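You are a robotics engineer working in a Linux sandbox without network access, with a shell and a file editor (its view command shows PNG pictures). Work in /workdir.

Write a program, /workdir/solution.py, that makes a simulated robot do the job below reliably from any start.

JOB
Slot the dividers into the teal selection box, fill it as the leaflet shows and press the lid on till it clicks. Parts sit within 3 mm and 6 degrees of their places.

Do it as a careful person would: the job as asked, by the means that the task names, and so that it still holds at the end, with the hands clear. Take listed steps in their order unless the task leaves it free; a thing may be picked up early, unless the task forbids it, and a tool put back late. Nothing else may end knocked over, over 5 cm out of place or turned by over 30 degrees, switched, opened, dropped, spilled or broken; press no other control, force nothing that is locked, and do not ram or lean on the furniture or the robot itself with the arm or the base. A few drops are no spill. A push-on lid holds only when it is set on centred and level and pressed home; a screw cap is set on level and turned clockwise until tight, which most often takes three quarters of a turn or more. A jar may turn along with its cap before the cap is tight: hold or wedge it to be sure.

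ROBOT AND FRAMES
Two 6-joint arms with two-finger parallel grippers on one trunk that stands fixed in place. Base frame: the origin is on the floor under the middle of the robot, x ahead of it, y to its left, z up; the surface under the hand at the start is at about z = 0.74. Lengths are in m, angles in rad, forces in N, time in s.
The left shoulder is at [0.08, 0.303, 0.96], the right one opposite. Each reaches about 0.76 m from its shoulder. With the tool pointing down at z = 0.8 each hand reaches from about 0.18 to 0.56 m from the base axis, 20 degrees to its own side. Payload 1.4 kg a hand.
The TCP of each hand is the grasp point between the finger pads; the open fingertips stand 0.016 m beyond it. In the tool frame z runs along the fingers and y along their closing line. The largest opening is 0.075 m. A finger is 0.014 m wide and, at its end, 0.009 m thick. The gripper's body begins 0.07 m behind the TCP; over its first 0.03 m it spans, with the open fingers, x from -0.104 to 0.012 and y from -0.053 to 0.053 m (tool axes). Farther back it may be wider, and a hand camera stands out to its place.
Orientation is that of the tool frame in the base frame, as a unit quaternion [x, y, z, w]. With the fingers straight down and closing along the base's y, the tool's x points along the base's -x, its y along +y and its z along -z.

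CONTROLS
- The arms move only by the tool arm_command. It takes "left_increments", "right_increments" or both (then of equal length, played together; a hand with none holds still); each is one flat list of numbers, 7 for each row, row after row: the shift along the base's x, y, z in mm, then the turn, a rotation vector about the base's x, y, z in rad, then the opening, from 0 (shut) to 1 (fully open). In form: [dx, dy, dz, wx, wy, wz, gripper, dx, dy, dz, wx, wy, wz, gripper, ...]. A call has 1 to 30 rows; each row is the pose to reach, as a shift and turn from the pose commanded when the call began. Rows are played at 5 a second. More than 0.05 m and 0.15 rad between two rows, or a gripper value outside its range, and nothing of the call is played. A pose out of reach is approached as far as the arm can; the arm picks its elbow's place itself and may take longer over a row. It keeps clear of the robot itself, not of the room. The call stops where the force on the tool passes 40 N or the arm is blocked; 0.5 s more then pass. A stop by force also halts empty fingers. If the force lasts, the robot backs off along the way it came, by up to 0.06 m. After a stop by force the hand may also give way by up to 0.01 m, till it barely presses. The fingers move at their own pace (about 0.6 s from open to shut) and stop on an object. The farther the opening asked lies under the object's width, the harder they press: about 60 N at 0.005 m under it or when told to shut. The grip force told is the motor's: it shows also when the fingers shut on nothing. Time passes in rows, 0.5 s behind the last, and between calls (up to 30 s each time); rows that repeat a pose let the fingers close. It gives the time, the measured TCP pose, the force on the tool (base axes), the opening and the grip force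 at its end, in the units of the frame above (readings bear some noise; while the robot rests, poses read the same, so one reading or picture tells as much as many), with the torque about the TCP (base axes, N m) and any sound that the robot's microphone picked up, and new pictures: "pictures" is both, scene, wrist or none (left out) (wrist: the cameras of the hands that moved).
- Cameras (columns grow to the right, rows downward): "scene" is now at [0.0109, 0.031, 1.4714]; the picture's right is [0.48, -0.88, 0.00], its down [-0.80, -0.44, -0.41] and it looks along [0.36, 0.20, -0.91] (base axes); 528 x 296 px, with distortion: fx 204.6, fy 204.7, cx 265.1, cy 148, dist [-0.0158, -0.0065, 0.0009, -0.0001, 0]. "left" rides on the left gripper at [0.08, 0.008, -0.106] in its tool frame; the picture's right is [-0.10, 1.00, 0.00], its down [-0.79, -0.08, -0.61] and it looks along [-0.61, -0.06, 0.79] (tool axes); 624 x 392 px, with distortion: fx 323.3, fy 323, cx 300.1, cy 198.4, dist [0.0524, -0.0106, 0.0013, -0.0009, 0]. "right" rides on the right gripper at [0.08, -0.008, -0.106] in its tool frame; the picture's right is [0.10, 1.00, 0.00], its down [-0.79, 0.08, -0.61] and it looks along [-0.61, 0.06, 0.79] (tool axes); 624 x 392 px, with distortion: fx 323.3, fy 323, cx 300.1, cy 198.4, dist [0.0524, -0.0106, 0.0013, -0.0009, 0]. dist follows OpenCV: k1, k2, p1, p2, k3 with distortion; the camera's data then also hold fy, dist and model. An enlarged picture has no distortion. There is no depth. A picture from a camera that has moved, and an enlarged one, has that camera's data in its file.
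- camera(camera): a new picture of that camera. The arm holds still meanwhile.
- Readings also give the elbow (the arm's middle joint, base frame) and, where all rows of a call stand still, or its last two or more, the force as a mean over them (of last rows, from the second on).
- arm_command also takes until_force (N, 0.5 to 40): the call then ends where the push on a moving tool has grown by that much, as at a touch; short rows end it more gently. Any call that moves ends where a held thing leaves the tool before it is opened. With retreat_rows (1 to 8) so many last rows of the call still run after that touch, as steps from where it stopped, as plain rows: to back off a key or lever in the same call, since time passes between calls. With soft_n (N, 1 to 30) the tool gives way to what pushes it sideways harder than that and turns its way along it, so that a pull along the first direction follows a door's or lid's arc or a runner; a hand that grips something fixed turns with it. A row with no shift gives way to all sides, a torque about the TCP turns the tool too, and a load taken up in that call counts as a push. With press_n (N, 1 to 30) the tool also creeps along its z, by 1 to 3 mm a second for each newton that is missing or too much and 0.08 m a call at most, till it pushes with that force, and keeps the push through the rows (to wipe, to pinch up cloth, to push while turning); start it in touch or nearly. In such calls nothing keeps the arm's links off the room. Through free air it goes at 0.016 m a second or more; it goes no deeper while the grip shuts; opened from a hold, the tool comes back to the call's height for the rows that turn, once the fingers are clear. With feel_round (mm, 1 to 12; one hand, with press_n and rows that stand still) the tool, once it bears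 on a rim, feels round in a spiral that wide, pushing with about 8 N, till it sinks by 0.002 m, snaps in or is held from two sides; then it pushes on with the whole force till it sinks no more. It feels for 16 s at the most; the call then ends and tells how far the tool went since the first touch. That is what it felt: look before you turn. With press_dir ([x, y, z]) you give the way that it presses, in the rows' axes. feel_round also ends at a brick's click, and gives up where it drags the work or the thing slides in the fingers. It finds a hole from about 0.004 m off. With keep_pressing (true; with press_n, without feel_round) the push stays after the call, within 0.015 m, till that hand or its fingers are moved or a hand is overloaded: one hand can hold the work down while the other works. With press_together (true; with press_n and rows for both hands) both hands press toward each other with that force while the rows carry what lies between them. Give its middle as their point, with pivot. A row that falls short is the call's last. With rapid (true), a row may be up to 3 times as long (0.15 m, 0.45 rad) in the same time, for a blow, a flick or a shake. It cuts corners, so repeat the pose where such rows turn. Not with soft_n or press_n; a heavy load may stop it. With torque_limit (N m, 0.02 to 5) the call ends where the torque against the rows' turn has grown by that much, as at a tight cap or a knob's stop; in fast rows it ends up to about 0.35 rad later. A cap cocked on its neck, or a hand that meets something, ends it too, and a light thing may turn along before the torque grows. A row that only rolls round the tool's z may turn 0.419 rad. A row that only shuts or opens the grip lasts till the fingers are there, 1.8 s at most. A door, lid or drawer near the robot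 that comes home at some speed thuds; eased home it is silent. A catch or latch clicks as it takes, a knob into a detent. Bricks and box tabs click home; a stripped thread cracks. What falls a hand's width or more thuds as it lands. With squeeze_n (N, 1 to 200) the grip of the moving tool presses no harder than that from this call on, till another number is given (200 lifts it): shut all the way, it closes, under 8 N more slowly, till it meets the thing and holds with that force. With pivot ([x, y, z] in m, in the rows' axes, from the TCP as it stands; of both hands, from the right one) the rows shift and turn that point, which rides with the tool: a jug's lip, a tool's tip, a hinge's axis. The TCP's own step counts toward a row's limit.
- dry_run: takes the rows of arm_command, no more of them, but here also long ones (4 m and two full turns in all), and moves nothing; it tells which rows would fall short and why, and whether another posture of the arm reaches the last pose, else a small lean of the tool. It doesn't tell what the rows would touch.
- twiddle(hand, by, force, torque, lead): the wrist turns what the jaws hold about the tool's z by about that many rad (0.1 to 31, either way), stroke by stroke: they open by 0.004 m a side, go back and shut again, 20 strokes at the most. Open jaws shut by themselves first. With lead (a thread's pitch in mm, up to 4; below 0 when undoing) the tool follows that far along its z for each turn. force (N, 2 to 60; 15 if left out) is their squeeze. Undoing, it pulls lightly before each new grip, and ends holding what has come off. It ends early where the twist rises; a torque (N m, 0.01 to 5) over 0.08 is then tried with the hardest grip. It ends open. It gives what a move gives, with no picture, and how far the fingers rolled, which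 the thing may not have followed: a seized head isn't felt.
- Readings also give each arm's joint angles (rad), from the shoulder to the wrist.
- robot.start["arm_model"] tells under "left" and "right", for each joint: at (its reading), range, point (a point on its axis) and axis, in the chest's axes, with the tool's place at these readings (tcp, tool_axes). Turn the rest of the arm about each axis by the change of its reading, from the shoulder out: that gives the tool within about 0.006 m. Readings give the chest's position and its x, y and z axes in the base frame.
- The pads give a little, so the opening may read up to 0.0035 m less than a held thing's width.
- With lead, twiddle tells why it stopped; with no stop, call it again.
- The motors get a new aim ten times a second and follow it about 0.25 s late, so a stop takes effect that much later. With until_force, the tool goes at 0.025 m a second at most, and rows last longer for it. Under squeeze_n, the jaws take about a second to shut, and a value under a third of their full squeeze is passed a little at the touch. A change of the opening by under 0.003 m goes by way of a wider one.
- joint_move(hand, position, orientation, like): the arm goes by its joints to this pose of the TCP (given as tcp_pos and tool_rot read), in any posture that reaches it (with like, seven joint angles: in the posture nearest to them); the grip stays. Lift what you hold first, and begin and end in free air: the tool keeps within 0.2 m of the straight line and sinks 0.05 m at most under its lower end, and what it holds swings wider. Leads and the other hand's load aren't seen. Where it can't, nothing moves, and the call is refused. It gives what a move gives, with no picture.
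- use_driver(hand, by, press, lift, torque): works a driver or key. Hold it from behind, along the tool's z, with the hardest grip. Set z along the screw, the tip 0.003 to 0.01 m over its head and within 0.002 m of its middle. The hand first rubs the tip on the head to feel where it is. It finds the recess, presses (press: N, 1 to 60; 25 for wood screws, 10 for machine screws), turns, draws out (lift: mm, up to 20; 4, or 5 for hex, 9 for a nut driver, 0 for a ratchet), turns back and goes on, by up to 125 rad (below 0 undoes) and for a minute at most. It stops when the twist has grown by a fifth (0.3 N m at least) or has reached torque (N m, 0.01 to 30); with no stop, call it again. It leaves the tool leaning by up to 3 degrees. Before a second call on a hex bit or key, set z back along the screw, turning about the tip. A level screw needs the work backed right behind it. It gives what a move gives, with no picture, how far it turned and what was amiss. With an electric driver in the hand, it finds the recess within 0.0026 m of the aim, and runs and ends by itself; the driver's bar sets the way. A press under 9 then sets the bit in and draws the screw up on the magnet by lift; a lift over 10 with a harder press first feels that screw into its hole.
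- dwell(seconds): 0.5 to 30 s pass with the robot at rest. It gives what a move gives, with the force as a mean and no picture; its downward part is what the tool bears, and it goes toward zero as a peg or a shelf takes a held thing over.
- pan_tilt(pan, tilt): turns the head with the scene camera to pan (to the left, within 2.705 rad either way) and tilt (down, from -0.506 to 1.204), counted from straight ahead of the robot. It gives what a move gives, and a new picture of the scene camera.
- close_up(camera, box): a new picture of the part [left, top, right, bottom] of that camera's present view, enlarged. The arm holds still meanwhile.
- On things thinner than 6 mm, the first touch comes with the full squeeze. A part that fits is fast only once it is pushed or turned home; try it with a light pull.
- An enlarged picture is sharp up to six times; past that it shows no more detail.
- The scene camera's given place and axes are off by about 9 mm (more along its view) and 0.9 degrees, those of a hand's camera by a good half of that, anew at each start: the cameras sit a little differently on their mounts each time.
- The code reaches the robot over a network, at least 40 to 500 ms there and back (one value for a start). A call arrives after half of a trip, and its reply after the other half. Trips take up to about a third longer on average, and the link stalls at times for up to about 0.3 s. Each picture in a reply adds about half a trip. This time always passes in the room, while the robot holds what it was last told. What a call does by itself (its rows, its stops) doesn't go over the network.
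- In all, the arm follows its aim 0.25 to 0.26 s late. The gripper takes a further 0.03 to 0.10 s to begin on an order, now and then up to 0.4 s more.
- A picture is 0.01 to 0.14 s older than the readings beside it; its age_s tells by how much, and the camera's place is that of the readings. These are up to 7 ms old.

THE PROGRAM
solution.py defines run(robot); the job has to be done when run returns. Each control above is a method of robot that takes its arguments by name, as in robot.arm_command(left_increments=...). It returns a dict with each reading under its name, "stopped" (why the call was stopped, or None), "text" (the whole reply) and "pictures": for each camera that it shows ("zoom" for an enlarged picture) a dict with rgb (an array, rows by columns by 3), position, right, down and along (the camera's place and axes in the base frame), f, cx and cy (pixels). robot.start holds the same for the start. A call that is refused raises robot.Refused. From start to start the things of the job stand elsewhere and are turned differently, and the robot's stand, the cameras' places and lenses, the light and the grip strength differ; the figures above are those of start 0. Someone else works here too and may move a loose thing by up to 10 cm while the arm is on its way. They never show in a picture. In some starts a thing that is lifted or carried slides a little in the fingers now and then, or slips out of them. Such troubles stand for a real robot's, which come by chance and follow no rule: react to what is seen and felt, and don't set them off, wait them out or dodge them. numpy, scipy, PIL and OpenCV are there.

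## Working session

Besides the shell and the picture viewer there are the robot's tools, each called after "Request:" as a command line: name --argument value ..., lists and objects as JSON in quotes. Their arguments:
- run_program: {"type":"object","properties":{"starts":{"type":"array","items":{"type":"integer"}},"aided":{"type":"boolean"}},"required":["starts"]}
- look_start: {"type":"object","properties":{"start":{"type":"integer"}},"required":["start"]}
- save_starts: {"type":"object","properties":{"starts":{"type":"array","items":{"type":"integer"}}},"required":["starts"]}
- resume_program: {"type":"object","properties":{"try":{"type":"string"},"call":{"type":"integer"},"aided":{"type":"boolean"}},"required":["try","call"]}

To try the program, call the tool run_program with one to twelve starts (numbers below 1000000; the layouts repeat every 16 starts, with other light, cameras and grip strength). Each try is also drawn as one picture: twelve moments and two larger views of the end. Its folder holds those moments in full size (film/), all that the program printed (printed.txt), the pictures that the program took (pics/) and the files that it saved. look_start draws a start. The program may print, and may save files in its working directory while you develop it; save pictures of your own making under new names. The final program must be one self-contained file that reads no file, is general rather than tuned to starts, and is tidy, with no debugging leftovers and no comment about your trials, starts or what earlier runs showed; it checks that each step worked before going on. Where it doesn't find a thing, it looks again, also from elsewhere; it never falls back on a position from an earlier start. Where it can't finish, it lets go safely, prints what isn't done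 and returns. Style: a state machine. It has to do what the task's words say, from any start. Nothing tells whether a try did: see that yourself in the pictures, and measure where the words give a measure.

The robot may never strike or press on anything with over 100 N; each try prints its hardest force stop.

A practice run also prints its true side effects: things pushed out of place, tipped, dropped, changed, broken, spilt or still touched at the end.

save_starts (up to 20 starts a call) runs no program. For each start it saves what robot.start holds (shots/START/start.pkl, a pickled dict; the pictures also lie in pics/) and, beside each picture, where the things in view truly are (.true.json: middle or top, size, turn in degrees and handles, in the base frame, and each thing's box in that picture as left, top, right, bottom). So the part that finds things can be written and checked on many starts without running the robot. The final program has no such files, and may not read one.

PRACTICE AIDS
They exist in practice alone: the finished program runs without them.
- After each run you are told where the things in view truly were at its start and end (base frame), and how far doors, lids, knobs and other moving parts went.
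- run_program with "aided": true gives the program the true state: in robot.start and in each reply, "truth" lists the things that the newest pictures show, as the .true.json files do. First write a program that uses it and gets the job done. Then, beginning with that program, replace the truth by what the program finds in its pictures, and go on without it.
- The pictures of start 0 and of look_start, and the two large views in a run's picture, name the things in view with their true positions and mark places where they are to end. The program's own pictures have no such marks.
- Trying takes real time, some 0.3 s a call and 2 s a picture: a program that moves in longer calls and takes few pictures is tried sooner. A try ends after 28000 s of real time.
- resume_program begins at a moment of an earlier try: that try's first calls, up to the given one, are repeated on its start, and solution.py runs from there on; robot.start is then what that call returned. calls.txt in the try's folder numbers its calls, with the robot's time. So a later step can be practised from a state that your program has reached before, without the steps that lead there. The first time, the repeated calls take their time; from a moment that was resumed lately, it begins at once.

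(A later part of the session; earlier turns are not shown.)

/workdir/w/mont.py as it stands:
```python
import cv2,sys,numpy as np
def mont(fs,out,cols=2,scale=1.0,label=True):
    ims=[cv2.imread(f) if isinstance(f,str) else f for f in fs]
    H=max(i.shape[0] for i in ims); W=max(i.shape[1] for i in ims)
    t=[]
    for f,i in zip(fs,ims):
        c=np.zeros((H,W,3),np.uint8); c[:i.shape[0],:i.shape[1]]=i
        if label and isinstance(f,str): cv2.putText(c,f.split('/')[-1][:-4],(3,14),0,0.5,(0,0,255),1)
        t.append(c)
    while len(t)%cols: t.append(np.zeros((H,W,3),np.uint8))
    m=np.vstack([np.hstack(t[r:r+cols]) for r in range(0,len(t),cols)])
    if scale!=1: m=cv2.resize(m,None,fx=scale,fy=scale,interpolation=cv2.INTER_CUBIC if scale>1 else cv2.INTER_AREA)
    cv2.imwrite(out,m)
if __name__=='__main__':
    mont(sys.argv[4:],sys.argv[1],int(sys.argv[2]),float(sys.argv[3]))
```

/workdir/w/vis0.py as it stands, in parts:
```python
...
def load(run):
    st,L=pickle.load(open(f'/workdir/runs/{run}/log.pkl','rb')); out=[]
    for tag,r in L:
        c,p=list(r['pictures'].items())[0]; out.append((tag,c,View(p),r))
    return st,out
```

```bash
cd /workdir; cat s/c_parts.py s/d_arm.py
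```

```text
# ---------------------------------------------------------------- the parts and the fingers

TABLE = 0.74
SIDES = np.array([X, Y, -X, -Y])

# The box's frame lies in the middle of its rim, at the rim's top.
BOX_TOP = TABLE + 45 * MM
BOX_HALF, RIM_RADIUS, BOX_DEPTH = 81 * MM, 1.5 * MM, 35.5 * MM
SLOT, CELL = 26 * MM, 52.3 * MM

# A finger's edges in the tool's frame (mm); y counts outward from its pad.
FINGER_FRONT = 6.0
FINGER_OUTER = np.array([[-36, -24, -14, -6, -2, 2, 8, 14], [17.2, 12.27, 8.0, 5.81, 5.32, 4.58, 3.53, 2.48]])
FINGER_BACK = np.array([[-40, -30, -20, -10, 0, 8, 15], [-65.9, -51.4, -38.1, -29.5, -19.9, -12.9, -7.0],
                        [1.68, 2.39, 0.94, 0.43, -0.31, -0.42, -0.31]])
FINGER_TIP = 16 * MM
FULL_OPENING = 75 * MM


def finger_edges(opening):
    edges = []
    for side in (-1, 1):
        z = np.linspace(13, -35, 25)
        outer = np.c_[np.full(25, FINGER_FRONT), side * np.interp(z, *FINGER_OUTER), z]
        z = np.linspace(13, -39, 18)
        back = np.c_[np.interp(z, *FINGER_BACK[:2]), side * np.interp(z, *FINGER_BACK[::2]), z]
        pad = side * Y * opening / 2
        for points, outward in ((outer, side * Y), (back, -side * Y)):
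            edges.append(Edge(points * MM + pad, unit(np.gradient(points, axis=0)), outward, least=6))
        tip = np.array([FINGER_FRONT * MM, side * MM, FINGER_TIP]) + pad
        edges.append(Edge(np.tile(tip, (4, 1)), Y, Z, least=6))
    return edges


def box_edges(eye):
    """The rim's outline against what is not teal, and the light line round the floor."""
    edges = []
    for normal in SIDES:
        along = np.cross(Z, normal)
        s = np.linspace(-72, 72, 37)[:, None] * MM
        axis = normal * (BOX_HALF - RIM_RADIUS) - Z * RIM_RADIUS
        outward = unit(np.cross(axis - eye, along))
        outward *= np.sign(outward @ normal)
        beyond = eye @ normal - (BOX_HALF - RIM_RADIUS)
        if beyond < -4 * MM:
            edges.append(Edge(axis + outward * RIM_RADIUS + s * along, along, outward, TEAL))
        elif beyond > 4 * MM:
            edges.append(Edge(axis - outward * RIM_RADIUS + s * along, along, -outward, TEAL * 0 + Y))
        if beyond < -20 * MM:
            floor = normal * 77.1 * MM - Z * 34.5 * MM + s[np.abs(np.abs(s[:, 0]) - SLOT) > 9 * MM] * along
            at_rim = floor + (eye - floor) * (-floor[:, 2:] / (eye[2] - floor[:, 2:]))
            edges.append(Edge(floor[np.abs(at_rim[:, :2]).max(1) < 76 * MM], along, normal, X, 0.8, line=True))
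    return edges


def aim_at_box(view, T):
    """Turn the box's expected pose T in the camera's frame till it covers the teal patch."""
    corners = np.array([[x, y, z] for x in (-1, 1) for y in (-1, 1) for z in (-0.4, 0)]) * BOX_HALF
    outline = np.concatenate([np.linspace(a, b, 9) for a in corners for b in corners])
    step, pad = 4, 18
    small = view.size // step
    shape = np.zeros(small[::-1] + 2 * pad, np.float32)
    cv2.fillConvexPoly(shape, cv2.convexHull(np.round(view.project(apply(T, outline)) / step + pad).astype(np.int32)), 1)
    teal = np.where(view.rgb @ TEAL > 0.12 * view.rgb[..., 1] + 3, 1.0, -1.0) * (view.hidden == 0)
    teal = cv2.resize(teal.astype(np.float32), tuple(small.tolist()), interpolation=cv2.INTER_AREA)
    best = cv2.minMaxLoc(cv2.matchTemplate(shape, teal, cv2.TM_CCORR))[3]
    du, dv = (pad - np.array(best)) * step / view.focal
    return frame(R=turn([-dv, du, 0])) @ T


# ---------------------------------------------------------------- the arms

JOINTS = [0, 1, 3, 4, 5, 6]
FRICTION = np.array([8.5, 26, 23, 24, 20, 15]) * 1e-3
BACKLASH = np.array([3, 1, 0, 2, 3, 1.6]) * 1e-3
WANDER = 2.5e-3


class Chain:
    """An arm's kinematics as the motors read them."""

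    def __init__(self, start, side):
        model, chest = start["arm_model"][side], np.array(start["chest position"])
        self.home = np.array(model["at"])[JOINTS]
        self.points = np.array(model["point"])[JOINTS] + chest
        self.axes = unit(np.array(model["axis"], float)[JOINTS])
        self.limits = np.array(model["range"])[JOINTS]
        self.tool = frame(model["tcp"] + chest, Rotation.from_matrix(np.array(model["tool_axes"]).T).as_matrix())

    def forward(self, q):
        """The tool's pose and its Jacobian."""
        R, p, axes, points = np.eye(3), np.zeros(3), [], []
        for axis, point, angle in zip(self.axes, self.points, q - self.home):
            axes.append(R @ axis)
            points.append(R @ point + p)
            R = R @ turn(axis * angle)
            p = points[-1] - R @ point
        T = frame(p, R) @ self.tool
        return T, np.vstack([np.cross(axes, T[:3, 3] - points).T, np.transpose(axes)])

    def seed(self, T):
        heading = np.arctan2(*(T[1::-1, 3] - self.points[0, 1::-1]))
        return np.array([heading, 1.0, 1.2, 0.9, np.pi / 2, wrap(heading - np.arctan2(-T[0, 1], T[1, 1]))])

    def solve(self, T, q=None):
        q = self.seed(T) if q is None else q.copy()
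        for _ in range(25):
            F, J = self.forward(q)
            miss = np.r_[T[:3, 3] - F[:3, 3], turn_vector(T[:3, :3] @ F[:3, :3].T)]
            if np.abs(miss).max() < 1e-5:
                break
            step = np.linalg.solve(J.T @ J + 1e-5 * np.eye(6), J.T @ miss)
            q += step * min(1, 0.4 / np.abs(step).max())
        return q


class Arm:
    """One arm. A Kalman filter, fed by the hand's camera, tells where the tool truly is for a
    reading; moves lead each joint by its friction, and exact ones come in from one side."""

    def __init__(self, robot, side):
        self.robot, self.side = robot, side
        self.chain = Chain(robot.start, side)
        self.friction = FRICTION.copy()
        self.read(robot.start)
        self.aim = self.chain.forward(self.q)[0]
        self.opening = FULL_OPENING
        self.sense = np.zeros(6)
        read_tool = frame(robot.start[side + "_tcp_pos"], Rotation.from_quat(robot.start[side + "_tool_rot"]).as_matrix())
        self.mount = inverse(read_tool) @ View(robot.start["pictures"][side]).pose
        # Errors: joint zeros, their passing part, backlash, droop, the arm's foot and the tool.
        self.errors = np.r_[np.zeros(12), -BACKLASH, np.zeros(18)]
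        self.doubt = spread([0.03] * 6, [WANDER] * 6, [0.0015] * 6, [0.03] * 6,
                            [0.015] * 3, [0.025] * 3, [0.002] * 3, [0.01] * 3)
        self.last_look = self.q

    def read(self, reply):
        self.q = np.array(reply[self.side + "_joint angles"])[JOINTS]
        self.width = reply[self.side + "_grip_width"]
        self.force = np.array(reply[self.side + "_contact_force"])

    # -- where the tool truly is

    def model(self, q, sense):
        """The tool's true pose at a reading, and its derivative by the errors."""
        lever = self.chain.forward(q)[1][2]
        terms = np.hstack([np.eye(6), np.eye(6), np.diag(sense), np.diag(lever)])
        T, J = self.chain.forward(q + terms @ self.errors[:24])
        foot = self.chain.points[0]
        T = frame(foot) @ from_twist(self.errors[24:30]) @ frame(-foot) @ T @ from_twist(self.errors[30:])
        by_foot = np.eye(6)
        by_foot[:3, 3:] = -skew(T[:3, 3] - foot)
        return T, np.hstack([J @ terms, by_foot, np.kron(np.eye(2), T[:3, :3])])

    @property
    def pose(self):
        return self.model(self.q, self.sense)[0]

    def joints_for(self, T, sense=np.zeros(6), q=None):
        q = self.chain.solve(T) if q is None else q
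        for _ in range(3):
            q = self.chain.solve(T @ inverse(self.model(q, sense)[0]) @ self.chain.forward(q)[0], q)
        return q

    def slack(self, T):
        """How far (rad) the joints stay from their limits and from a stretched elbow at a pose."""
        q = self.joints_for(T)
        if np.abs(to_twist(inverse(T) @ self.model(q, np.zeros(6))[0])).max() > 2e-3:
            return -1.0
        return min(np.min(q - self.chain.limits[:, 0]), np.min(self.chain.limits[:, 1] - q))

    # -- seeing

    def look(self):
        view = View(self.robot.camera(camera=self.side)["pictures"][self.side])
        view.reading = (self.q, self.sense.copy())
        view.pose = self.pose @ self.mount
        self.hide_hand(view, self.width)
        return view

    def hide_hand(self, view, width):
        view.hidden[:] = 0
        eye = inverse(self.mount)
        edges = finger_edges(width)
        for finger in (edges[:3], edges[3:]):
            points = np.concatenate([edge.points for edge in finger])
            inner = np.c_[np.full(2, FINGER_FRONT * MM), np.full(2, points[-1, 1]), [FINGER_TIP, -0.05]]
            for part in (points[points[:, 2] > -0.008], points[points[:, 2] < 0.0]):
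                view.hide(apply(eye, np.r_[part, inner]), 4)
        view.hidden[int(0.8 * view.size[1]):] = 1

    def find_mount(self, views):
        """Place the camera on the hand by the open fingers' outline in the mean of some pictures."""
        mean = View.__new__(View)
        mean.__dict__.update(views[0].__dict__, rgb=np.mean([v.rgb for v in views], 0),
                             hidden=np.zeros_like(views[0].hidden))
        mean.hidden[int(0.79 * mean.size[1]):] = 1
        edges = finger_edges(FULL_OPENING)
        points = np.concatenate([e.points for e in edges])
        side = np.concatenate([e.outward[:, 1] for e in edges])
        slope = cv2.Sobel(cv2.GaussianBlur(mean.rgb.mean(2), (0, 0), 2), cv2.CV_32F, 1, 0)
        shifts = np.stack(np.meshgrid(*[np.arange(-10, 10.1, 1.0) * MM] * 3), -1).reshape(-1, 3)
        eye = inverse(self.mount)
        uv = mean.project(apply(eye, points + shifts[:, None]))
        votes = np.clip(map_coordinates(slope, [uv[..., 1], uv[..., 0]], order=0, mode="nearest") * side, -20, 60)
        guess = eye @ frame(shifts[np.argmax(votes.sum(1))])
        doubt = spread([5 * MM] * 3, [0.008] * 3)
        fit = Fit(mean, lambda _: edges, eye, doubt, guess, (6, 4, 2.5, 2))
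        dbg("mount", self.side, fit.shift * 1000, "share %.2f" % fit.share)  #DBG
        if fit.share > 0.5:
            self.mount = inverse(fit.T)
        return fit.share > 0.5

    def measure(self, view, pose, model, free, guess=None, reaches=(8, 4, 2.5, 2), least=0.5):
        """Fit a thing that is expected at `pose`, give or take the covariance `free`.
        A good fit also corrects the arm's errors. Returns the thing's pose, or None."""
        q, sense = view.reading
        fade = np.ones(36)
        fade[6:12] = np.exp(-np.linalg.norm(q - self.last_look) / 0.3)
        self.errors, self.last_look = self.errors * fade, q
        self.doubt = self.doubt * np.outer(fade, fade) + np.diag(1 - fade ** 2) * WANDER ** 2
        tool, H = self.model(q, sense)
        carry = np.eye(6)
        carry[:3, 3:] = -skew(pose[:3, 3] - tool[:3, 3])
        H = np.kron(np.eye(2), pose[:3, :3].T) @ carry @ H
        doubt = H @ self.doubt @ H.T + free + spread([0.15 * MM] * 3, [0.0015] * 3)
        eye = inverse(tool @ self.mount)
        start = None if guess is None else eye @ guess
        fit = self.last_fit = Fit(view, model, eye @ pose, doubt, start, reaches)
        if fit.share < least or fit.surprise > 8:
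            return None
        gain = self.doubt @ H.T @ np.linalg.inv(doubt)
        self.errors = self.errors - gain @ fit.shift
        self.doubt = self.doubt - gain @ (doubt - fit.doubt) @ gain.T
        view.pose = self.model(q, sense)[0] @ self.mount
        return pose @ from_twist(free @ np.linalg.solve(doubt, fit.shift))

    # -- moving

    def play(self, aims, opening=None, **options):
        """Play joint aims, one a row. Returns the last reply."""
        if opening is not None:
            self.opening = opening
        poses = [self.chain.forward(q)[0] for q in aims]
        rows, last = [], self.aim
        for T in poses:
            shift, spin = T[:3, 3] - last[:3, 3], turn_vector(T[:3, :3] @ last[:3, :3].T)
            parts = int(max(np.linalg.norm(shift) / 0.048, np.linalg.norm(spin) / 0.145)) + 1
            rows += [frame(last[:3, 3] + shift * k, turn(spin * k) @ last[:3, :3]) for k in np.arange(1, parts + 1) / parts]
            last = T
        for first in range(0, len(rows), 30):
            batch = rows[first:first + 30]
            numbers = [np.r_[(T[:3, 3] - self.aim[:3, 3]) / MM, turn_vector(T[:3, :3] @ self.aim[:3, :3].T),
                             np.clip(self.opening / FULL_OPENING, 0, 1)] for T in batch]
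            reply = self.robot.arm_command(**{self.side + "_increments": np.ravel(numbers).tolist()},
                                           pictures="none", **options)
            self.read(reply)
            self.aim = batch[-1]
            dbg_reply(self, reply)  #DBG
            if reply["stopped"]:
                self.aim = self.chain.forward(self.q)[0]
                break
        return reply

    def led(self, path):
        """Aims that make the joints follow a path of readings in spite of their friction."""
        path = np.array(path)
        steps = np.diff(np.r_[[self.q], path], axis=0)
        lead = np.clip(gaussian_filter1d(steps, 0.8, axis=0, mode="nearest") * len(path) / 0.003, -1, 1)
        for step in lead:
            self.sense = np.where(np.abs(step) > 0.9, np.sign(step), self.sense)
        return list(path + lead * self.friction)

    def path_to(self, goal, pace):
        """Readings on the way to `goal`: the joints turn evenly and the height changes evenly."""
        ends = [self.chain.forward(q)[0] for q in (self.q, goal)]
        gap = to_twist(inverse(ends[0]) @ ends[1])
        count = int(max(np.linalg.norm(gap[:3]) / pace, np.abs(goal - self.q).max() / (3 * pace))) + 2
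        path = []
        for part in np.arange(1, count + 1) / count:
            part = (part + 1 - np.cos(np.pi * part / 2) ** 2) / 2
            q = self.q + (goal - self.q) * part
            T = self.chain.forward(q)[0]
            T[2, 3] = ends[0][2, 3] + (ends[1][2, 3] - ends[0][2, 3]) * part
            path.append(self.chain.solve(T, q))
        return path

    def go(self, T, pace=0.03, **options):
        """Move to a true pose, to within a few millimetres."""
        aims = self.led(self.path_to(self.joints_for(T), pace))
        return self.play(aims + aims[-1:], **options)

    def line(self, T, pace=0.003, hold=1, **options):
        """Move the tool slowly along a straight line to a true pose."""
        start = self.pose
        gap = to_twist(inverse(start) @ T)
        count = int(max(np.linalg.norm(gap[:3]), 0.1 * np.linalg.norm(gap[3:])) / pace) + 2
        path, q = [], self.q
        for part in np.arange(1, count + 1) / count:
            q = self.joints_for(start @ from_twist(gap * part), self.sense, q)
            path.append(q)
        aims = self.led(path)
        return self.play(aims + aims[-1:] * hold, **options)

    def settle(self, T, **options):
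        """Come to a true pose from a little above it, each joint from one side."""
        goal = self.joints_for(T)
        descent = goal - self.joints_for(raised(T, 0.012), q=goal)
        sense = np.where(np.abs(descent) > 1e-3, np.sign(descent), 1.0)
        goal = self.joints_for(T, sense, goal)
        run_up = sense * np.maximum(np.abs(descent), 0.012)
        lead = sense * self.friction
        aims = self.led(self.path_to(goal - run_up, 0.03))[:-1] + [goal - run_up - lead] * 2
        aims += [goal - run_up + 0.3 * lead] + [goal + lead - run_up * k for k in (1, 0.8, 0.6, 0.42, 0.26, 0.12, 0, 0)]
        self.sense = sense
        reply = self.play(aims, **options)
        dbg("settle", self.side, (self.q - goal) * 1000, to_twist(inverse(T) @ self.pose) * 1000, lvl=2)  #DBG
        if not reply["stopped"]:
            self.aim = self.chain.forward(goal + lead + 0.7 * (self.q - goal))[0]
        return reply

    def grip(self, opening, rows=4, **options):
        return self.play([self.chain.solve(self.aim, self.q)] * rows, opening, **options)
```

```bash
cd /workdir; cat s/y_dbg.py s/x_common.py; cat w/mod.py w/fitb.py w/sv.py
```

```text
import pickle, os, time
np.set_printoptions(precision=1, suppress=True, linewidth=200)
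DBG = dict(level=1, n=0, draw=True, call=0, log=[])
def dbg(*a, lvl=1):
    s = ' '.join(str(x) for x in a)
    with open('dbg.txt', 'a') as f: f.write('%d %s\n' % (DBG['call'], s))
    if lvl <= DBG['level']: print(DBG['call'], s)
def dbg_reply(arm, r):
    extra = [l for l in r['text'].split('\n') if not l.startswith(('left_', 'right_', 'chest', 'head', 'clock', 'left joints', 'right joints', 'truth'))]
    if extra or r['stopped']: dbg('  !', r['stopped'], extra)
def dbg_fit(view, fit, model):
    if not DBG['draw']: return
    im = np.clip(view.rgb[..., ::-1], 0, 255).astype(np.uint8).copy()
    im[view.hidden > 0] = im[view.hidden > 0] * 0.8 + np.array([0, 0, 20])
    im = cv2.resize(im, None, fx=2, fy=2, interpolation=cv2.INTER_CUBIC)
    for e in model(inverse(fit.T)[:3, 3]):
        if not len(e.points): continue
        for p in view.project(apply(fit.T, e.points)):
            cv2.circle(im, tuple(np.round(p * 2 + 0.5).astype(int).tolist()), 1, (0, 0, 255), -1)
        P, h, a, n = trace(view, fit.T, e, 2)
        m = np.abs(np.sum((view.project(apply(fit.T, P)) - h) * a, 1)) < 1
        for p in h[m]:
            cv2.circle(im, tuple(np.round(p * 2 + 0.5).astype(int).tolist()), 1, (0, 255, 0), -1)
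    DBG['n'] += 1
    cv2.putText(im, 'share %.2f n %d' % (fit.share, fit.count), (5, 760), 0, 0.8, (0, 255, 255), 2)
    cv2.imwrite('fit%03d_%03d.jpg' % (DBG['call'], DBG['n']), im, [cv2.IMWRITE_JPEG_QUALITY, 80])
def dbg_keep(tag, **k):
    DBG['log'].append((DBG['call'], tag, pickle.loads(pickle.dumps(k))))
class Counted:
    def __init__(s, r): s._r = r; s.truth = {}
    def __getattr__(s, n):
        f = getattr(s._r, n)
        if not callable(f) or isinstance(f, type): return f
        def g(**k):
            DBG['call'] += 1
            r = f(**k); s.last = r
            return r
        return g
def dbg_save():
    pickle.dump(DBG['log'], open('keep.pkl', 'wb'))
FIXED = np.zeros((6, 6))
PARK = dict(left=(0.26, 0.42, 1.1), right=(0.3, -0.33, 1.1))
def park(a): a.go(hand_down(PARK[a.side], 0, 0.5))
def calibrate(arm, box):
    hand = 1 if arm.side == 'right' else -1
    views = []
    for yaw, pitch, back, side, up in ((20, 0, 0.0, 0.0, 0.10), (-25, 12, 0.03, -0.03, 0.07), (0, 0, -0.02, 0.03, 0.05), (50, 20, 0.04, 0.0, 0.09), (90, 0, 0.0, 0.03, 0.05), (100, 15, 0.03, -0.03, 0.10)):
        best = None
        for lean in range(0, 40, 5):
            T = hand_down(box[:3, 3] + Z * up, hand * np.radians(yaw), np.radians(pitch + lean))
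            T[:2, 3] += unit(T[:2, 0]) * (back + lean * 0.002) + T[:2, 1] * side * hand
            if arm.slack(T) > 0.1:
                arm.go(T); views.append(arm.look()); break
    arm.find_mount(views)
    for v in views:
        arm.hide_hand(v, FULL_OPENING)
        see_box(arm, box, v, True)
def see_box(arm, box, v=None, coarse=False):
    v = v or arm.look()
    cam = arm.model(*v.reading)[0] @ arm.mount
    if coarse:
        guess = cam @ aim_at_box(v, inverse(cam) @ box)
        ok = arm.measure(v, box, box_edges, FIXED, guess, (20, 12, 6, 4, 2.5, 2))
    else:
        ok = arm.measure(v, box, box_edges, FIXED)
    f = arm.last_fit
    dbg('box', arm.side, f.shift * 1000, 'share %.2f n %d surprise %.1f' % (f.share, f.count, f.surprise), ok is not None)
    return v
def truth(r, name):
    return [t for t in r['truth'] if t['name'] == name]
def zoom_at(robot, cam, uv, k):
    W, H = (528, 296) if cam == 'scene' else (624, 392)
    w, h = W / k / 2, H / k / 2; u = np.clip(uv[0], w, W - w); v = np.clip(uv[1], h, H - h)
    return View(robot.close_up(camera=cam, box=[int(round(x)) for x in (u - w, v - h, u + w, v + h)])['pictures']['zoom'])
def exact(arm, box, T, tol=0.0008):
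    for i in range(4):
        arm.settle(T); see_box(arm, box)
        e = to_twist(inverse(T) @ arm.pose); dbg('  err', e * 1000)
        if np.linalg.norm(e[:2]) < tol and abs(e[5]) < 0.008: break
def resumed(robot, n):
    st = dict(pickle.load(open(f'/workdir/shots/{n}/start.pkl', 'rb')))
    for k in robot.start:
        if k != 'pictures' and not k.endswith(('tcp_pos', 'tool_rot')): st[k] = robot.start[k]
    robot.start = st
def resync(arm):
    T = arm.chain.forward(arm.q)[0]
    r = arm.robot.joint_move(hand=arm.side, position=T[:3, 3].tolist(), orientation=Rotation.from_matrix(T[:3, :3]).as_quat().tolist(), like=np.insert(arm.q, 2, 0).tolist())
    arm.read(r); arm.aim = T; dbg_reply(arm, r)
import sys,glob,pickle; sys.path.insert(0,'/workdir/w')
exec(''.join(open(f'/workdir/s/{f}.py').read() for f in ('a_geo','b_view','c_parts','y_dbg')))
from mont import mont
DBG['draw']=False
def kept(run):
    out=[]
    for c,t,k in pickle.load(open(f'/workdir/runs/{run}/keep.pkl','rb')):
        if 'pic' not in k: continue
        v=View(k['pic']); v.tag=t; v.k=k; v.call=c
        if 'pose' in k: v.pose=k['pose']
        if 'hidden' in k: v.hidden=k['hidden']
        out.append(v)
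    return out
def overlay(view,T,model,k=1):
    im=cv2.resize(np.clip(view.rgb[...,::-1],0,255).astype(np.uint8),None,fx=k,fy=k,interpolation=cv2.INTER_CUBIC)
    for e in model(inverse(T)[:3,3]):
        if not len(e.points): continue
        for p in view.project(apply(T,e.points)): cv2.circle(im,tuple(np.round((p+.5)*k-.5).astype(int).tolist()),1,(0,0,255),-1)
        P,h,a,n=trace(view,T,e,2); m=np.abs(np.sum((view.project(apply(T,P))-h)*a,1))<1
        for p in h[m]: cv2.circle(im,tuple(np.round((p+.5)*k-.5).astype(int).tolist()),1,(255,0,0),-1)
    return im
def bundle(views,Ts,make,x,sig,doubts,reaches=(10,6,4,3,2)):
    x=np.array(x,float); x0=x.copy(); n=len(x); T0=list(Ts); Ts=list(Ts)
    for reach in reaches:
        obs=[]
        for v,T in zip(views,Ts):
            eye=inverse(T)[:3,3]; idx=[];H=[];A=[];off=0
            for e in make(x)(eye):
                P,h,a,c=trace(v,T,e,reach)
                ii=[np.argmin(np.abs(e.points-p).sum(1)) for p in P]; idx+=[off+i for i in ii]; H+=list(h); A+=list(a); off+=len(e.points)
            obs.append((eye,np.array(idx),np.array(H),np.array(A)))
        def F(x,Ts): return np.concatenate([np.sum((v.project(apply(T,np.concatenate([e.points for e in make(x)(o[0])])[o[1]]))-o[2])*o[3],1) for v,T,o in zip(views,Ts,obs)])
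        for it in range(4):
            G=lambda d: F(x+d[:n],[T@from_twist(d[n+6*i:n+6*i+6]) for i,T in enumerate(Ts)])
            N=n+6*len(Ts); e=G(np.zeros(N)); J=np.array([(G(d*1e-5)-e)/1e-5 for d in np.eye(N)]).T; sc=max(reach/4,.5); w=1/(1+(e/sc)**2)/sc**2/2
            Pr=np.zeros((N,N)); Pr[:n,:n]=np.diag(1/np.array(sig,float)**2); d0=np.r_[x-x0,np.concatenate([to_twist(inverse(a)@b) for a,b in zip(T0,Ts)])]
            for i in range(len(Ts)): Pr[n+6*i:n+6*i+6,n+6*i:n+6*i+6]=np.linalg.inv(doubts[i])
            C=np.linalg.inv(J.T@(J*w[:,None])+Pr); d=-C@(J.T@(w*e)+Pr@d0); x=x+d[:n]; Ts=[T@from_twist(d[n+6*i:n+6*i+6]) for i,T in enumerate(Ts)]
    print('x',np.round(x,2).tolist(),'sd',np.round(np.sqrt(np.diag(C))[:n],2).tolist(),'med %.2f'%np.median(np.abs(e)))
    for a,b in zip(T0,Ts): print('   ',to_twist(inverse(a)@b)*1000)
    return x,Ts
from mod import *
V=kept('018_start1'); tr=pickle.load(open('truth1.pkl','rb'))
def make_for(n):
    def make(x):
        half,r,icing,body,dr,dz,do=np.array(x)*MM
        def edges(eye):
            out=[]; s=np.linspace(-16,16,13)[:,None]*MM
            for nm in SIDES:
                al=np.cross(Z,nm); d=eye@nm-0.02
                if d>0.015:
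                    out+=[Edge(nm*half-Z*z+s*al,al,-Z) for z in (icing,body)]
                elif d<0.003:
                    ax=nm*(half-r)-Z*r; o=unit(np.cross(ax-eye,al)); o*=np.sign(o@nm)
                    out.append(Edge(ax+o*r+s*al,al,o,least=1.5))
            a=np.arange(12)*np.pi/6; rad=np.c_[np.cos(a),np.sin(a),0*a]
            for c in ([(0,0)] if 'pist' not in n else [(1,1),(1,-1),(-1,1),(-1,-1)]):
                out.append(Edge(rad*dr+np.r_[np.array(c)*do,dz],np.cross(Z,rad),rad))
            return out
        return edges
    return make
ims=[]
for n,x in (('raspberry brownie',[20,1,3,28,5.5,0.5,0]),('toffee brownie',[20,1,5,20,8.5,.5,0]),('pistachio blondie',[20,1,2,29,2.7,.3,9])):
    t=[t for t in tr if t['name']==n][0]; P=level(t['centre'][:2]+[0.773],np.radians(t['yaw']))
    vs=[v for v in V if v.tag==n+'_zoom']; D=spread([.005,.005,.003],[.015,.015,.05]); mk=make_for(n)
    Ts=[Fit(v,mk(x),inverse(v.pose)@P,D,None,(30,20,12,8)).T for v in vs]
    Ts0=[inverse(v.pose)@P for v in vs]
    x,Ts=bundle(vs,Ts,mk,x,[.01,.5,2,4,2,2,2],[D]*3,(16,10,6,4,3,2))
    print(n,[np.round((v.pose@T)[:3,3]*1000,1) for v,T in zip(vs,Ts)])
    ims+=[overlay(v,T,mk(x))[:,120:520] for v,T in zip(vs,Ts)]
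mont(ims,'a.png',3,1)
import sys,glob,pickle; sys.path.insert(0,'/workdir/w')
exec(''.join(open(f'/workdir/s/{f}.py').read() for f in ('a_geo','b_view','c_parts')))
from mont import mont
def ortho(views,z,res=0.001,x0=0.70,x1=0.15,y0=0.62,y1=-0.52):
    xs=np.arange(x0,x1,-res); ys=np.arange(y0,y1,-res)
    P=np.stack(np.broadcast_arrays(xs[:,None],ys[None],z),-1); out=np.zeros(P.shape,np.float32); best=np.zeros(P.shape[:2])
    for v in views:
        uv=v.pixels(P).astype(np.float32); w=np.min(np.minimum(uv,v.size-1-uv),-1)*v.focal[0]**3
        im=cv2.remap(v.rgb,uv[...,0],uv[...,1],cv2.INTER_LINEAR); m=w>best; out[m]=im[m]; best[m]=w[m]
    return out
if __name__=='__main__':
    ims=[]
    for f in sorted(glob.glob('/workdir/runs/017_*/survey.pkl')):
        V=[View(p) for p in pickle.load(open(f,'rb'))]
        ims.append(ortho(V[1:],0.774,0.0014)[...,::-1].astype(np.uint8))
    mont(ims,'a.png',2,1)
```

```bash
cd /workdir; for f in s/x1.py s/x2.py s/x7.py s/x8.py s/x6.py; do echo "## $f"; cat $f; done; cat w/mont.py; ls runs shots
```

```text
## s/x1.py
def run(robot):
    robot = Counted(robot); DBG['level'] = 2
    L, R = Arm(robot, 'left'), Arm(robot, 'right')
    for a in (L, R): a.go(hand_down(PARK[a.side]))
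    r = robot.pan_tilt(pan=0.0, tilt=1.1); scene = View(r['pictures']['scene'])
    b = truth(robot.start, 'teal selection box')[0]['centre']; box = level([b[0], b[1], BOX_TOP])
    divs = sorted(truth(r, 'cream divider'), key=lambda t: t['centre'][0])
    calibrate(R, box)
    try:
        for i, d in enumerate(divs):
            yaw = np.radians(d['yaw'] % 180); c = np.array(d['centre'][:2] + [0.770])
            G = hand_down(c + Z * (0.016 - 0.009), yaw)
            R.go(raised(G, 0.06), opening=0.024); R.look()
            R.settle(raised(G, 0.025)); R.look()
            R.line(G); R.look()
            r = R.grip(0, squeeze_n=20); dbg('width', R.width * 1000, r['right_finger_force'])
            R.look()
            R.line(raised(G, 0.03), 0.005); R.go(raised(G, 0.08)); R.look()
            s = (SLOT, -SLOT, SLOT, -SLOT)[i]
            P = hand_down(box[:3, 3] + (X * s if i < 2 else Y * s) + Z * (-BOX_DEPTH + 0.022 + 0.007), np.pi / 2 if i < 2 else 0)
            R.go(raised(P, 0.07)); see_box(R, box)
            exact(R, box, raised(P, 0.041))
            zoom_at(robot, 'scene', scene.pixels(box[:3, 3]), 5)
            r = R.line(raised(P, -0.003), 0.003, hold=2); dbg('placed', to_twist(inverse(P) @ R.pose) * 1000, R.force)
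            see_box(R, box); dbg('placed', to_twist(inverse(P) @ R.pose) * 1000, R.force)
            R.grip(0.016); R.line(raised(P, 0.05), 0.01); see_box(R, box)
            dbg([(t['centre'], t['yaw'], t['tilt']) for t in truth(robot.last, 'cream divider')])
    finally:
        dbg_save()
## s/x2.py
def run(robot):
    robot = Counted(robot); DBG['level'] = 1
    print(robot.start.keys())
    st = dict(pickle.load(open('/workdir/shots/1/start.pkl', 'rb')))
    for k in robot.start:
        if k != 'pictures' and not k.endswith(('tcp_pos', 'tool_rot')): st[k] = robot.start[k]
    robot.start = st
    L, R = Arm(robot, 'left'), Arm(robot, 'right')
    R.go(hand_down(PARK['right']))
    tr = pickle.load(open('/workdir/w/truth1.pkl', 'rb'))
    box = level([0.389, -0.014, BOX_TOP])
    calibrate(L, box)
    cells = [(0, 0), (1, 0), (0, 1), (-1, 0), (0, -1), (1, 1), (-1, 1), (-1, -1), (1, -1)]
    things = [t for n in ('raspberry brownie', 'toffee brownie', 'pistachio blondie') for t in tr if t['name'] == n]
    for t, (i, j) in zip(things, cells):
        c = np.array(t['centre'][:2] + [0.774]); yaw = wrap(np.radians(t['yaw']), np.pi / 2)
        pyaw = -np.pi / 2 if (j != 0 and i == 0) else 0.0
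        for pitch in np.radians([0, 8, 16, 24, 32]):
            G = hand_down(c + Z * 0.009, yaw, pitch)
            P = hand_down(box[:3, 3] + np.array([i, j, 0]) * CELL - Y * j * abs(i) * 0.0008 + Z * (-BOX_DEPTH + 0.030 + 0.009), pyaw, pitch)
            if min(L.slack(T) for T in (G, P, raised(G, 0.06), raised(P, 0.06))) > 0.07: break
        dbg('== cell', i, j, 'pitch', np.degrees(pitch))
        L.go(raised(G, 0.07), opening=0.056); L.look()
        L.settle(raised(G, 0.025)); L.settle(raised(G, 0.025)); L.look()
        L.line(G)
        r = L.grip(0, 6, squeeze_n=10); dbg('width', L.width * 1000, r['left_finger_force'], to_twist(inverse(G) @ L.pose) * 1000)
        L.line(raised(G, 0.06), 0.008); L.look()
        L.go(raised(P, 0.06))
        DBG['level'] = 0; exact(L, box, raised(P, 0.04)); DBG['level'] = 1
        r = L.line(raised(P, -0.001), 0.003, hold=2)
        DBG['level'] = 0; see_box(L, box); DBG['level'] = 1
        dbg('placed', to_twist(inverse(P) @ L.pose) * 1000, L.force, L.width * 1000)
        L.grip(0.044); dbg('opened', to_twist(inverse(P) @ L.pose) * 1000, L.width * 1000)
        L.line(raised(P, 0.05), 0.006); L.look()
        near = [u for u in robot.last['truth'] if u['name'] == t['name'] and np.linalg.norm(np.array(u['centre'][:2]) - P[:2, 3]) < 0.03]
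        dbg([(((np.array(u['centre']) - box[:3, 3]) * 1000 - np.array([i, j, 0]) * 52.3), u['yaw'], u['tilt']) for u in near])
## s/x7.py
def run(robot):
    robot = Counted(robot); DBG['level'] = 1; DBG['draw'] = False
    print({k: robot.start[k] for k in ('right_tcp_pos', 'right_contact_force', 'right_grip_width')})
    resumed(robot, 1)
    sc = View(robot.camera(camera='scene')['pictures']['scene'])
    zoom_at(robot, 'scene', sc.pixels([0.389, -0.014, 0.79]), 5); robot.camera(camera='right')
    r = robot.arm_command(right_increments=[0, 0, 0, 0, 0, 0, 0.2] * 3, pictures='none'); print(r['right_tcp_pos'], r['right_contact_force'])
    zoom_at(robot, 'scene', sc.pixels([0.389, -0.014, 0.79]), 5)
## s/x8.py
def both(R, scene, P, tag, k=4.5):
    v = R.look(); dbg_keep(tag, pic=R.robot.last['pictures'][R.side], pose=v.pose, hidden=v.hidden, tool=R.pose, width=R.width)
    zoom_at(R.robot, 'scene', scene.pixels(P), k); dbg_keep(tag + '_scene', pic=R.robot.last['pictures']['zoom'], tool=R.pose)
    return v
def show(r): print([l for l in r['text'].split('\n') if not l.startswith(('left', 'truth', 'chest', 'head', 'right_e', 'right_j', 'right j', 'right_tool'))])
def run(robot):
    robot = Counted(robot); DBG['level'] = 1; DBG['draw'] = False
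    L, R = Arm(robot, 'left'), Arm(robot, 'right')
    for a in (L, R): resync(a); park(a)
    scene = View(robot.pan_tilt(pan=0.0, tilt=1.1)['pictures']['scene'])
    box = level([0.39, -0.015, BOX_TOP])
    try:
        DBG['level'] = 0; calibrate(R, box); DBG['level'] = 1
        G = hand_down([0.52, -0.245, 0.773], np.radians(15), 0.2); P = hand_down([0.39, -0.015, 0.785 + 0.022], 0, 0.2)
        print(R.slack(G), R.slack(P))
        R.go(raised(G, 0.06), opening=0.045); R.settle(raised(G, 0.025)); both(R, scene, G[:3, 3], 'hover'); R.line(G)
        r = R.grip(0, 5, squeeze_n=40); print(R.width, r['right_finger_force'])
        both(R, scene, G[:3, 3], 'gripped')
        R.line(raised(G, 0.07), 0.008); both(R, scene, R.pose[:3, 3], 'lifted')
        R.go(raised(P, 0.06), 0.02); see_box(R, box, both(R, scene, R.pose[:3, 3], 'high'))
        exact(R, box, raised(P, 0.022)); both(R, scene, R.pose[:3, 3], 'low')
        r = R.line(P, 0.002); print(to_twist(inverse(P) @ R.pose) * 1000); show(r); both(R, scene, R.pose[:3, 3], 'on')
        for f in (8, 16, 30):
            r = R.play([R.chain.solve(R.aim, R.q)] * 10, press_n=f, press_dir=[0, 0, -1]); print(f, to_twist(inverse(P) @ R.pose) * 1000); show(r)
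        both(R, scene, R.pose[:3, 3], 'pressed')
        r = R.grip(0.045); show(r); R.line(raised(P, 0.06), 0.008); both(R, scene, P[:3, 3], 'free')
    finally:
        dbg_save()
## s/x6.py
def zoomed(arm, P, k, tag):
    v = arm.look(); dbg_keep(tag, pic=arm.robot.last['pictures'][arm.side], pose=v.pose, hidden=v.hidden, tool=arm.pose, width=arm.width)
    zoom_at(arm.robot, arm.side, v.pixels(P), k); p = arm.robot.last['pictures']['zoom']; z = View(p)
    base = View(DBG['log'][-1][2]['pic'])
    dbg_keep(tag + '_zoom', pic=p, pose=v.pose @ inverse(base.pose) @ z.pose, tool=arm.pose, width=arm.width)
def run(robot):
    robot = Counted(robot); DBG['level'] = 0; DBG['draw'] = False
    L, R = Arm(robot, 'left'), Arm(robot, 'right')
    for a in (L, R): resync(a); park(a)
    box = level([0.39, -0.015, BOX_TOP]); tr = robot.start['truth'] if 'truth' in robot.start else pickle.load(open('/workdir/w/truth1.pkl', 'rb'))
    try:
        calibrate(L, box)
        for n in ('raspberry brownie', 'toffee brownie', 'pistachio blondie'):
            t = [t for t in tr if t['name'] == n][0]
            c = np.array(t['centre'][:2] + [0.774]); yaw = wrap(np.radians(t['yaw']), np.pi / 2)
            G = hand_down(c + Z * 0.007, yaw)
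            L.go(hand_down(c + [-0.03, 0.01, 0.06], yaw - 0.6, 0.45), opening=0.075); zoomed(L, c - Z * 0.012, 3, n)
            L.go(raised(G, 0.05), opening=0.056); L.settle(raised(G, 0.025)); L.settle(raised(G, 0.025)); zoomed(L, c - Z * 0.01, 3, n)
            L.line(G); zoomed(L, c - Z * 0.01, 2.5, n)
            out = []
            for f in (1, 2, 3, 5, 8):
                t0 = robot.last.get('clock', 0); r = L.grip(0, 8, squeeze_n=f); out.append((f, round(L.width * 1000, 1), r['left_finger_force']))
            print(n, out); zoomed(L, c - Z * 0.01, 2.5, n + '_held')
            t0 = r['clock']; r = L.grip(0.05, 1); print('open', L.width, r['clock'] - t0)
            L.line(raised(G, 0.05), 0.01)
        park(L); calibrate(R, box)
        c = np.array([0.52, -0.245, 0.76])
        for T in (hand_down(c + [-0.1, 0.0, 0.05], 0, 0.6), hand_down(c + [0, 0, 0.1], 0.26, 0.3), hand_down(c + [0, 0, 0.05], 0.26, 0.3)):
            R.go(T); zoomed(R, c, 4, 'lid')
            zoomed(R, c + turn(Z * 0.26) @ [0.084, 0.084, -0.015], 4, 'lidcorner')
        c = np.array([0.335, -0.279, 0.76])
        for T in (hand_down(c + [0.0, 0.0, 0.09], 0, 0.0), hand_down(c + [0.03, 0.03, 0.12], 0.8, 0), hand_down(c + [0, -0.03, 0.09], 1.57, 0)):
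            R.go(T); zoomed(R, c + [0, -0.05, 0], 3, 'rack')
    finally:
        dbg_save()
import cv2,sys,numpy as np
def mont(fs,out,cols=2,scale=1.0,label=True):
    ims=[cv2.imread(f) if isinstance(f,str) else f for f in fs]
    H=max(i.shape[0] for i in ims); W=max(i.shape[1] for i in ims)
    t=[]
    for f,i in zip(fs,ims):
        c=np.zeros((H,W,3),np.uint8); c[:i.shape[0],:i.shape[1]]=i
        if label and isinstance(f,str): cv2.putText(c,f.split('/')[-1][:-4],(3,14),0,0.5,(0,0,255),1)
        t.append(c)
    while len(t)%cols: t.append(np.zeros((H,W,3),np.uint8))
    m=np.vstack([np.hstack(t[r:r+cols]) for r in range(0,len(t),cols)])
    if scale!=1: m=cv2.resize(m,None,fx=scale,fy=scale,interpolation=cv2.INTER_CUBIC if scale>1 else cv2.INTER_AREA)
    cv2.imwrite(out,m)
if __name__=='__main__':
    mont(sys.argv[4:],sys.argv[1],int(sys.argv[2]),float(sys.argv[3]))
runs:
001_start0
003_start14
004_start1
005_start1
005_start2
006_start0
006_start3
007_start0
007_start3
008_start1
009_start1
010_start1
010_start2
010_start8
011_start0
012_start1
013_start1
014_start1
015_start1
016_start1
017_start103
017_start105
017_start108
017_start109
017_start110
017_start111
017_start96
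017_start99
018_start1
019_start1
020_start1

shots:
0
1
10
11
12
13
14
15
2
3
4
5
6
7
8
9
```

```bash
cd /workdir/w; python3 sv.py; python3 -c "
import pickle
for t in pickle.load(open('truth1.pkl','rb')): print({k:v for k,v in t.items() if k!='box'})
"
```

```text
{'name': 'cream divider', 'centre': [0.285, -0.28, 0.759], 'size': [0.155, 0.003, 0.022], 'yaw': -89.0, 'tilt': 0, 'foot_top_z': [0.748, 0.77]}
{'name': 'cream divider', 'centre': [0.318, -0.279, 0.759], 'size': [0.155, 0.003, 0.022], 'yaw': -89.0, 'tilt': 0, 'foot_top_z': [0.748, 0.77]}
{'name': 'cream divider', 'centre': [0.351, -0.279, 0.759], 'size': [0.155, 0.003, 0.022], 'yaw': -89.0, 'tilt': 180, 'foot_top_z': [0.748, 0.77]}
{'name': 'cream divider', 'centre': [0.384, -0.278, 0.759], 'size': [0.155, 0.003, 0.022], 'yaw': -89.0, 'tilt': 180, 'foot_top_z': [0.748, 0.77]}
{'name': 'raspberry brownie', 'centre': [0.369, 0.183, 0.759], 'size': [0.04, 0.04, 0.03], 'yaw': -102.0, 'tilt': 0, 'foot_top_z': [0.744, 0.774]}
{'name': 'toffee brownie', 'centre': [0.407, 0.32, 0.759], 'size': [0.04, 0.04, 0.03], 'yaw': -109.0, 'tilt': 0, 'foot_top_z': [0.744, 0.774]}
{'name': 'toffee brownie', 'centre': [0.474, 0.29, 0.759], 'size': [0.04, 0.04, 0.03], 'yaw': -138.0, 'tilt': 0, 'foot_top_z': [0.744, 0.774]}
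{'name': 'toffee brownie', 'centre': [0.553, 0.28, 0.759], 'size': [0.04, 0.04, 0.03], 'yaw': -107.0, 'tilt': 0, 'foot_top_z': [0.744, 0.774]}
{'name': 'toffee brownie', 'centre': [0.535, 0.212, 0.759], 'size': [0.04, 0.04, 0.03], 'yaw': -102.0, 'tilt': 0, 'foot_top_z': [0.744, 0.774]}
{'name': 'pistachio blondie', 'centre': [0.388, 0.252, 0.759], 'size': [0.04, 0.04, 0.03], 'yaw': -109.0, 'tilt': 0, 'foot_top_z': [0.744, 0.774]}
{'name': 'pistachio blondie', 'centre': [0.461, 0.232, 0.759], 'size': [0.04, 0.04, 0.03], 'yaw': -104.0, 'tilt': 0, 'foot_top_z': [0.744, 0.774]}
{'name': 'pistachio blondie', 'centre': [0.443, 0.163, 0.759], 'size': [0.04, 0.04, 0.03], 'yaw': -107.0, 'tilt': 0, 'foot_top_z': [0.744, 0.774]}
{'name': 'pistachio blondie', 'centre': [0.516, 0.143, 0.759], 'size': [0.04, 0.04, 0.03], 'yaw': -102.0, 'tilt': 0, 'foot_top_z': [0.744, 0.774]}
{'name': 'clear lid', 'centre': [0.52, -0.245, 0.756], 'size': [0.169, 0.169, 0.033], 'yaw': -165.0, 'tilt': 0, 'foot_top_z': [0.74, 0.773]}
{'name': 'pink tip cover', 'centre': [0.346, 0.51, 0.761], 'size': [0.025, 0.025, 0.033], 'yaw': -90.0, 'tilt': 0, 'foot_top_z': [0.744, 0.777]}
{'name': 'teal selection box', 'centre': [0.39, -0.015, 0.765], 'size': [0.162, 0.162, 0.039], 'yaw': -90.0, 'tilt': 0, 'foot_top_z': [0.746, 0.785]}
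```

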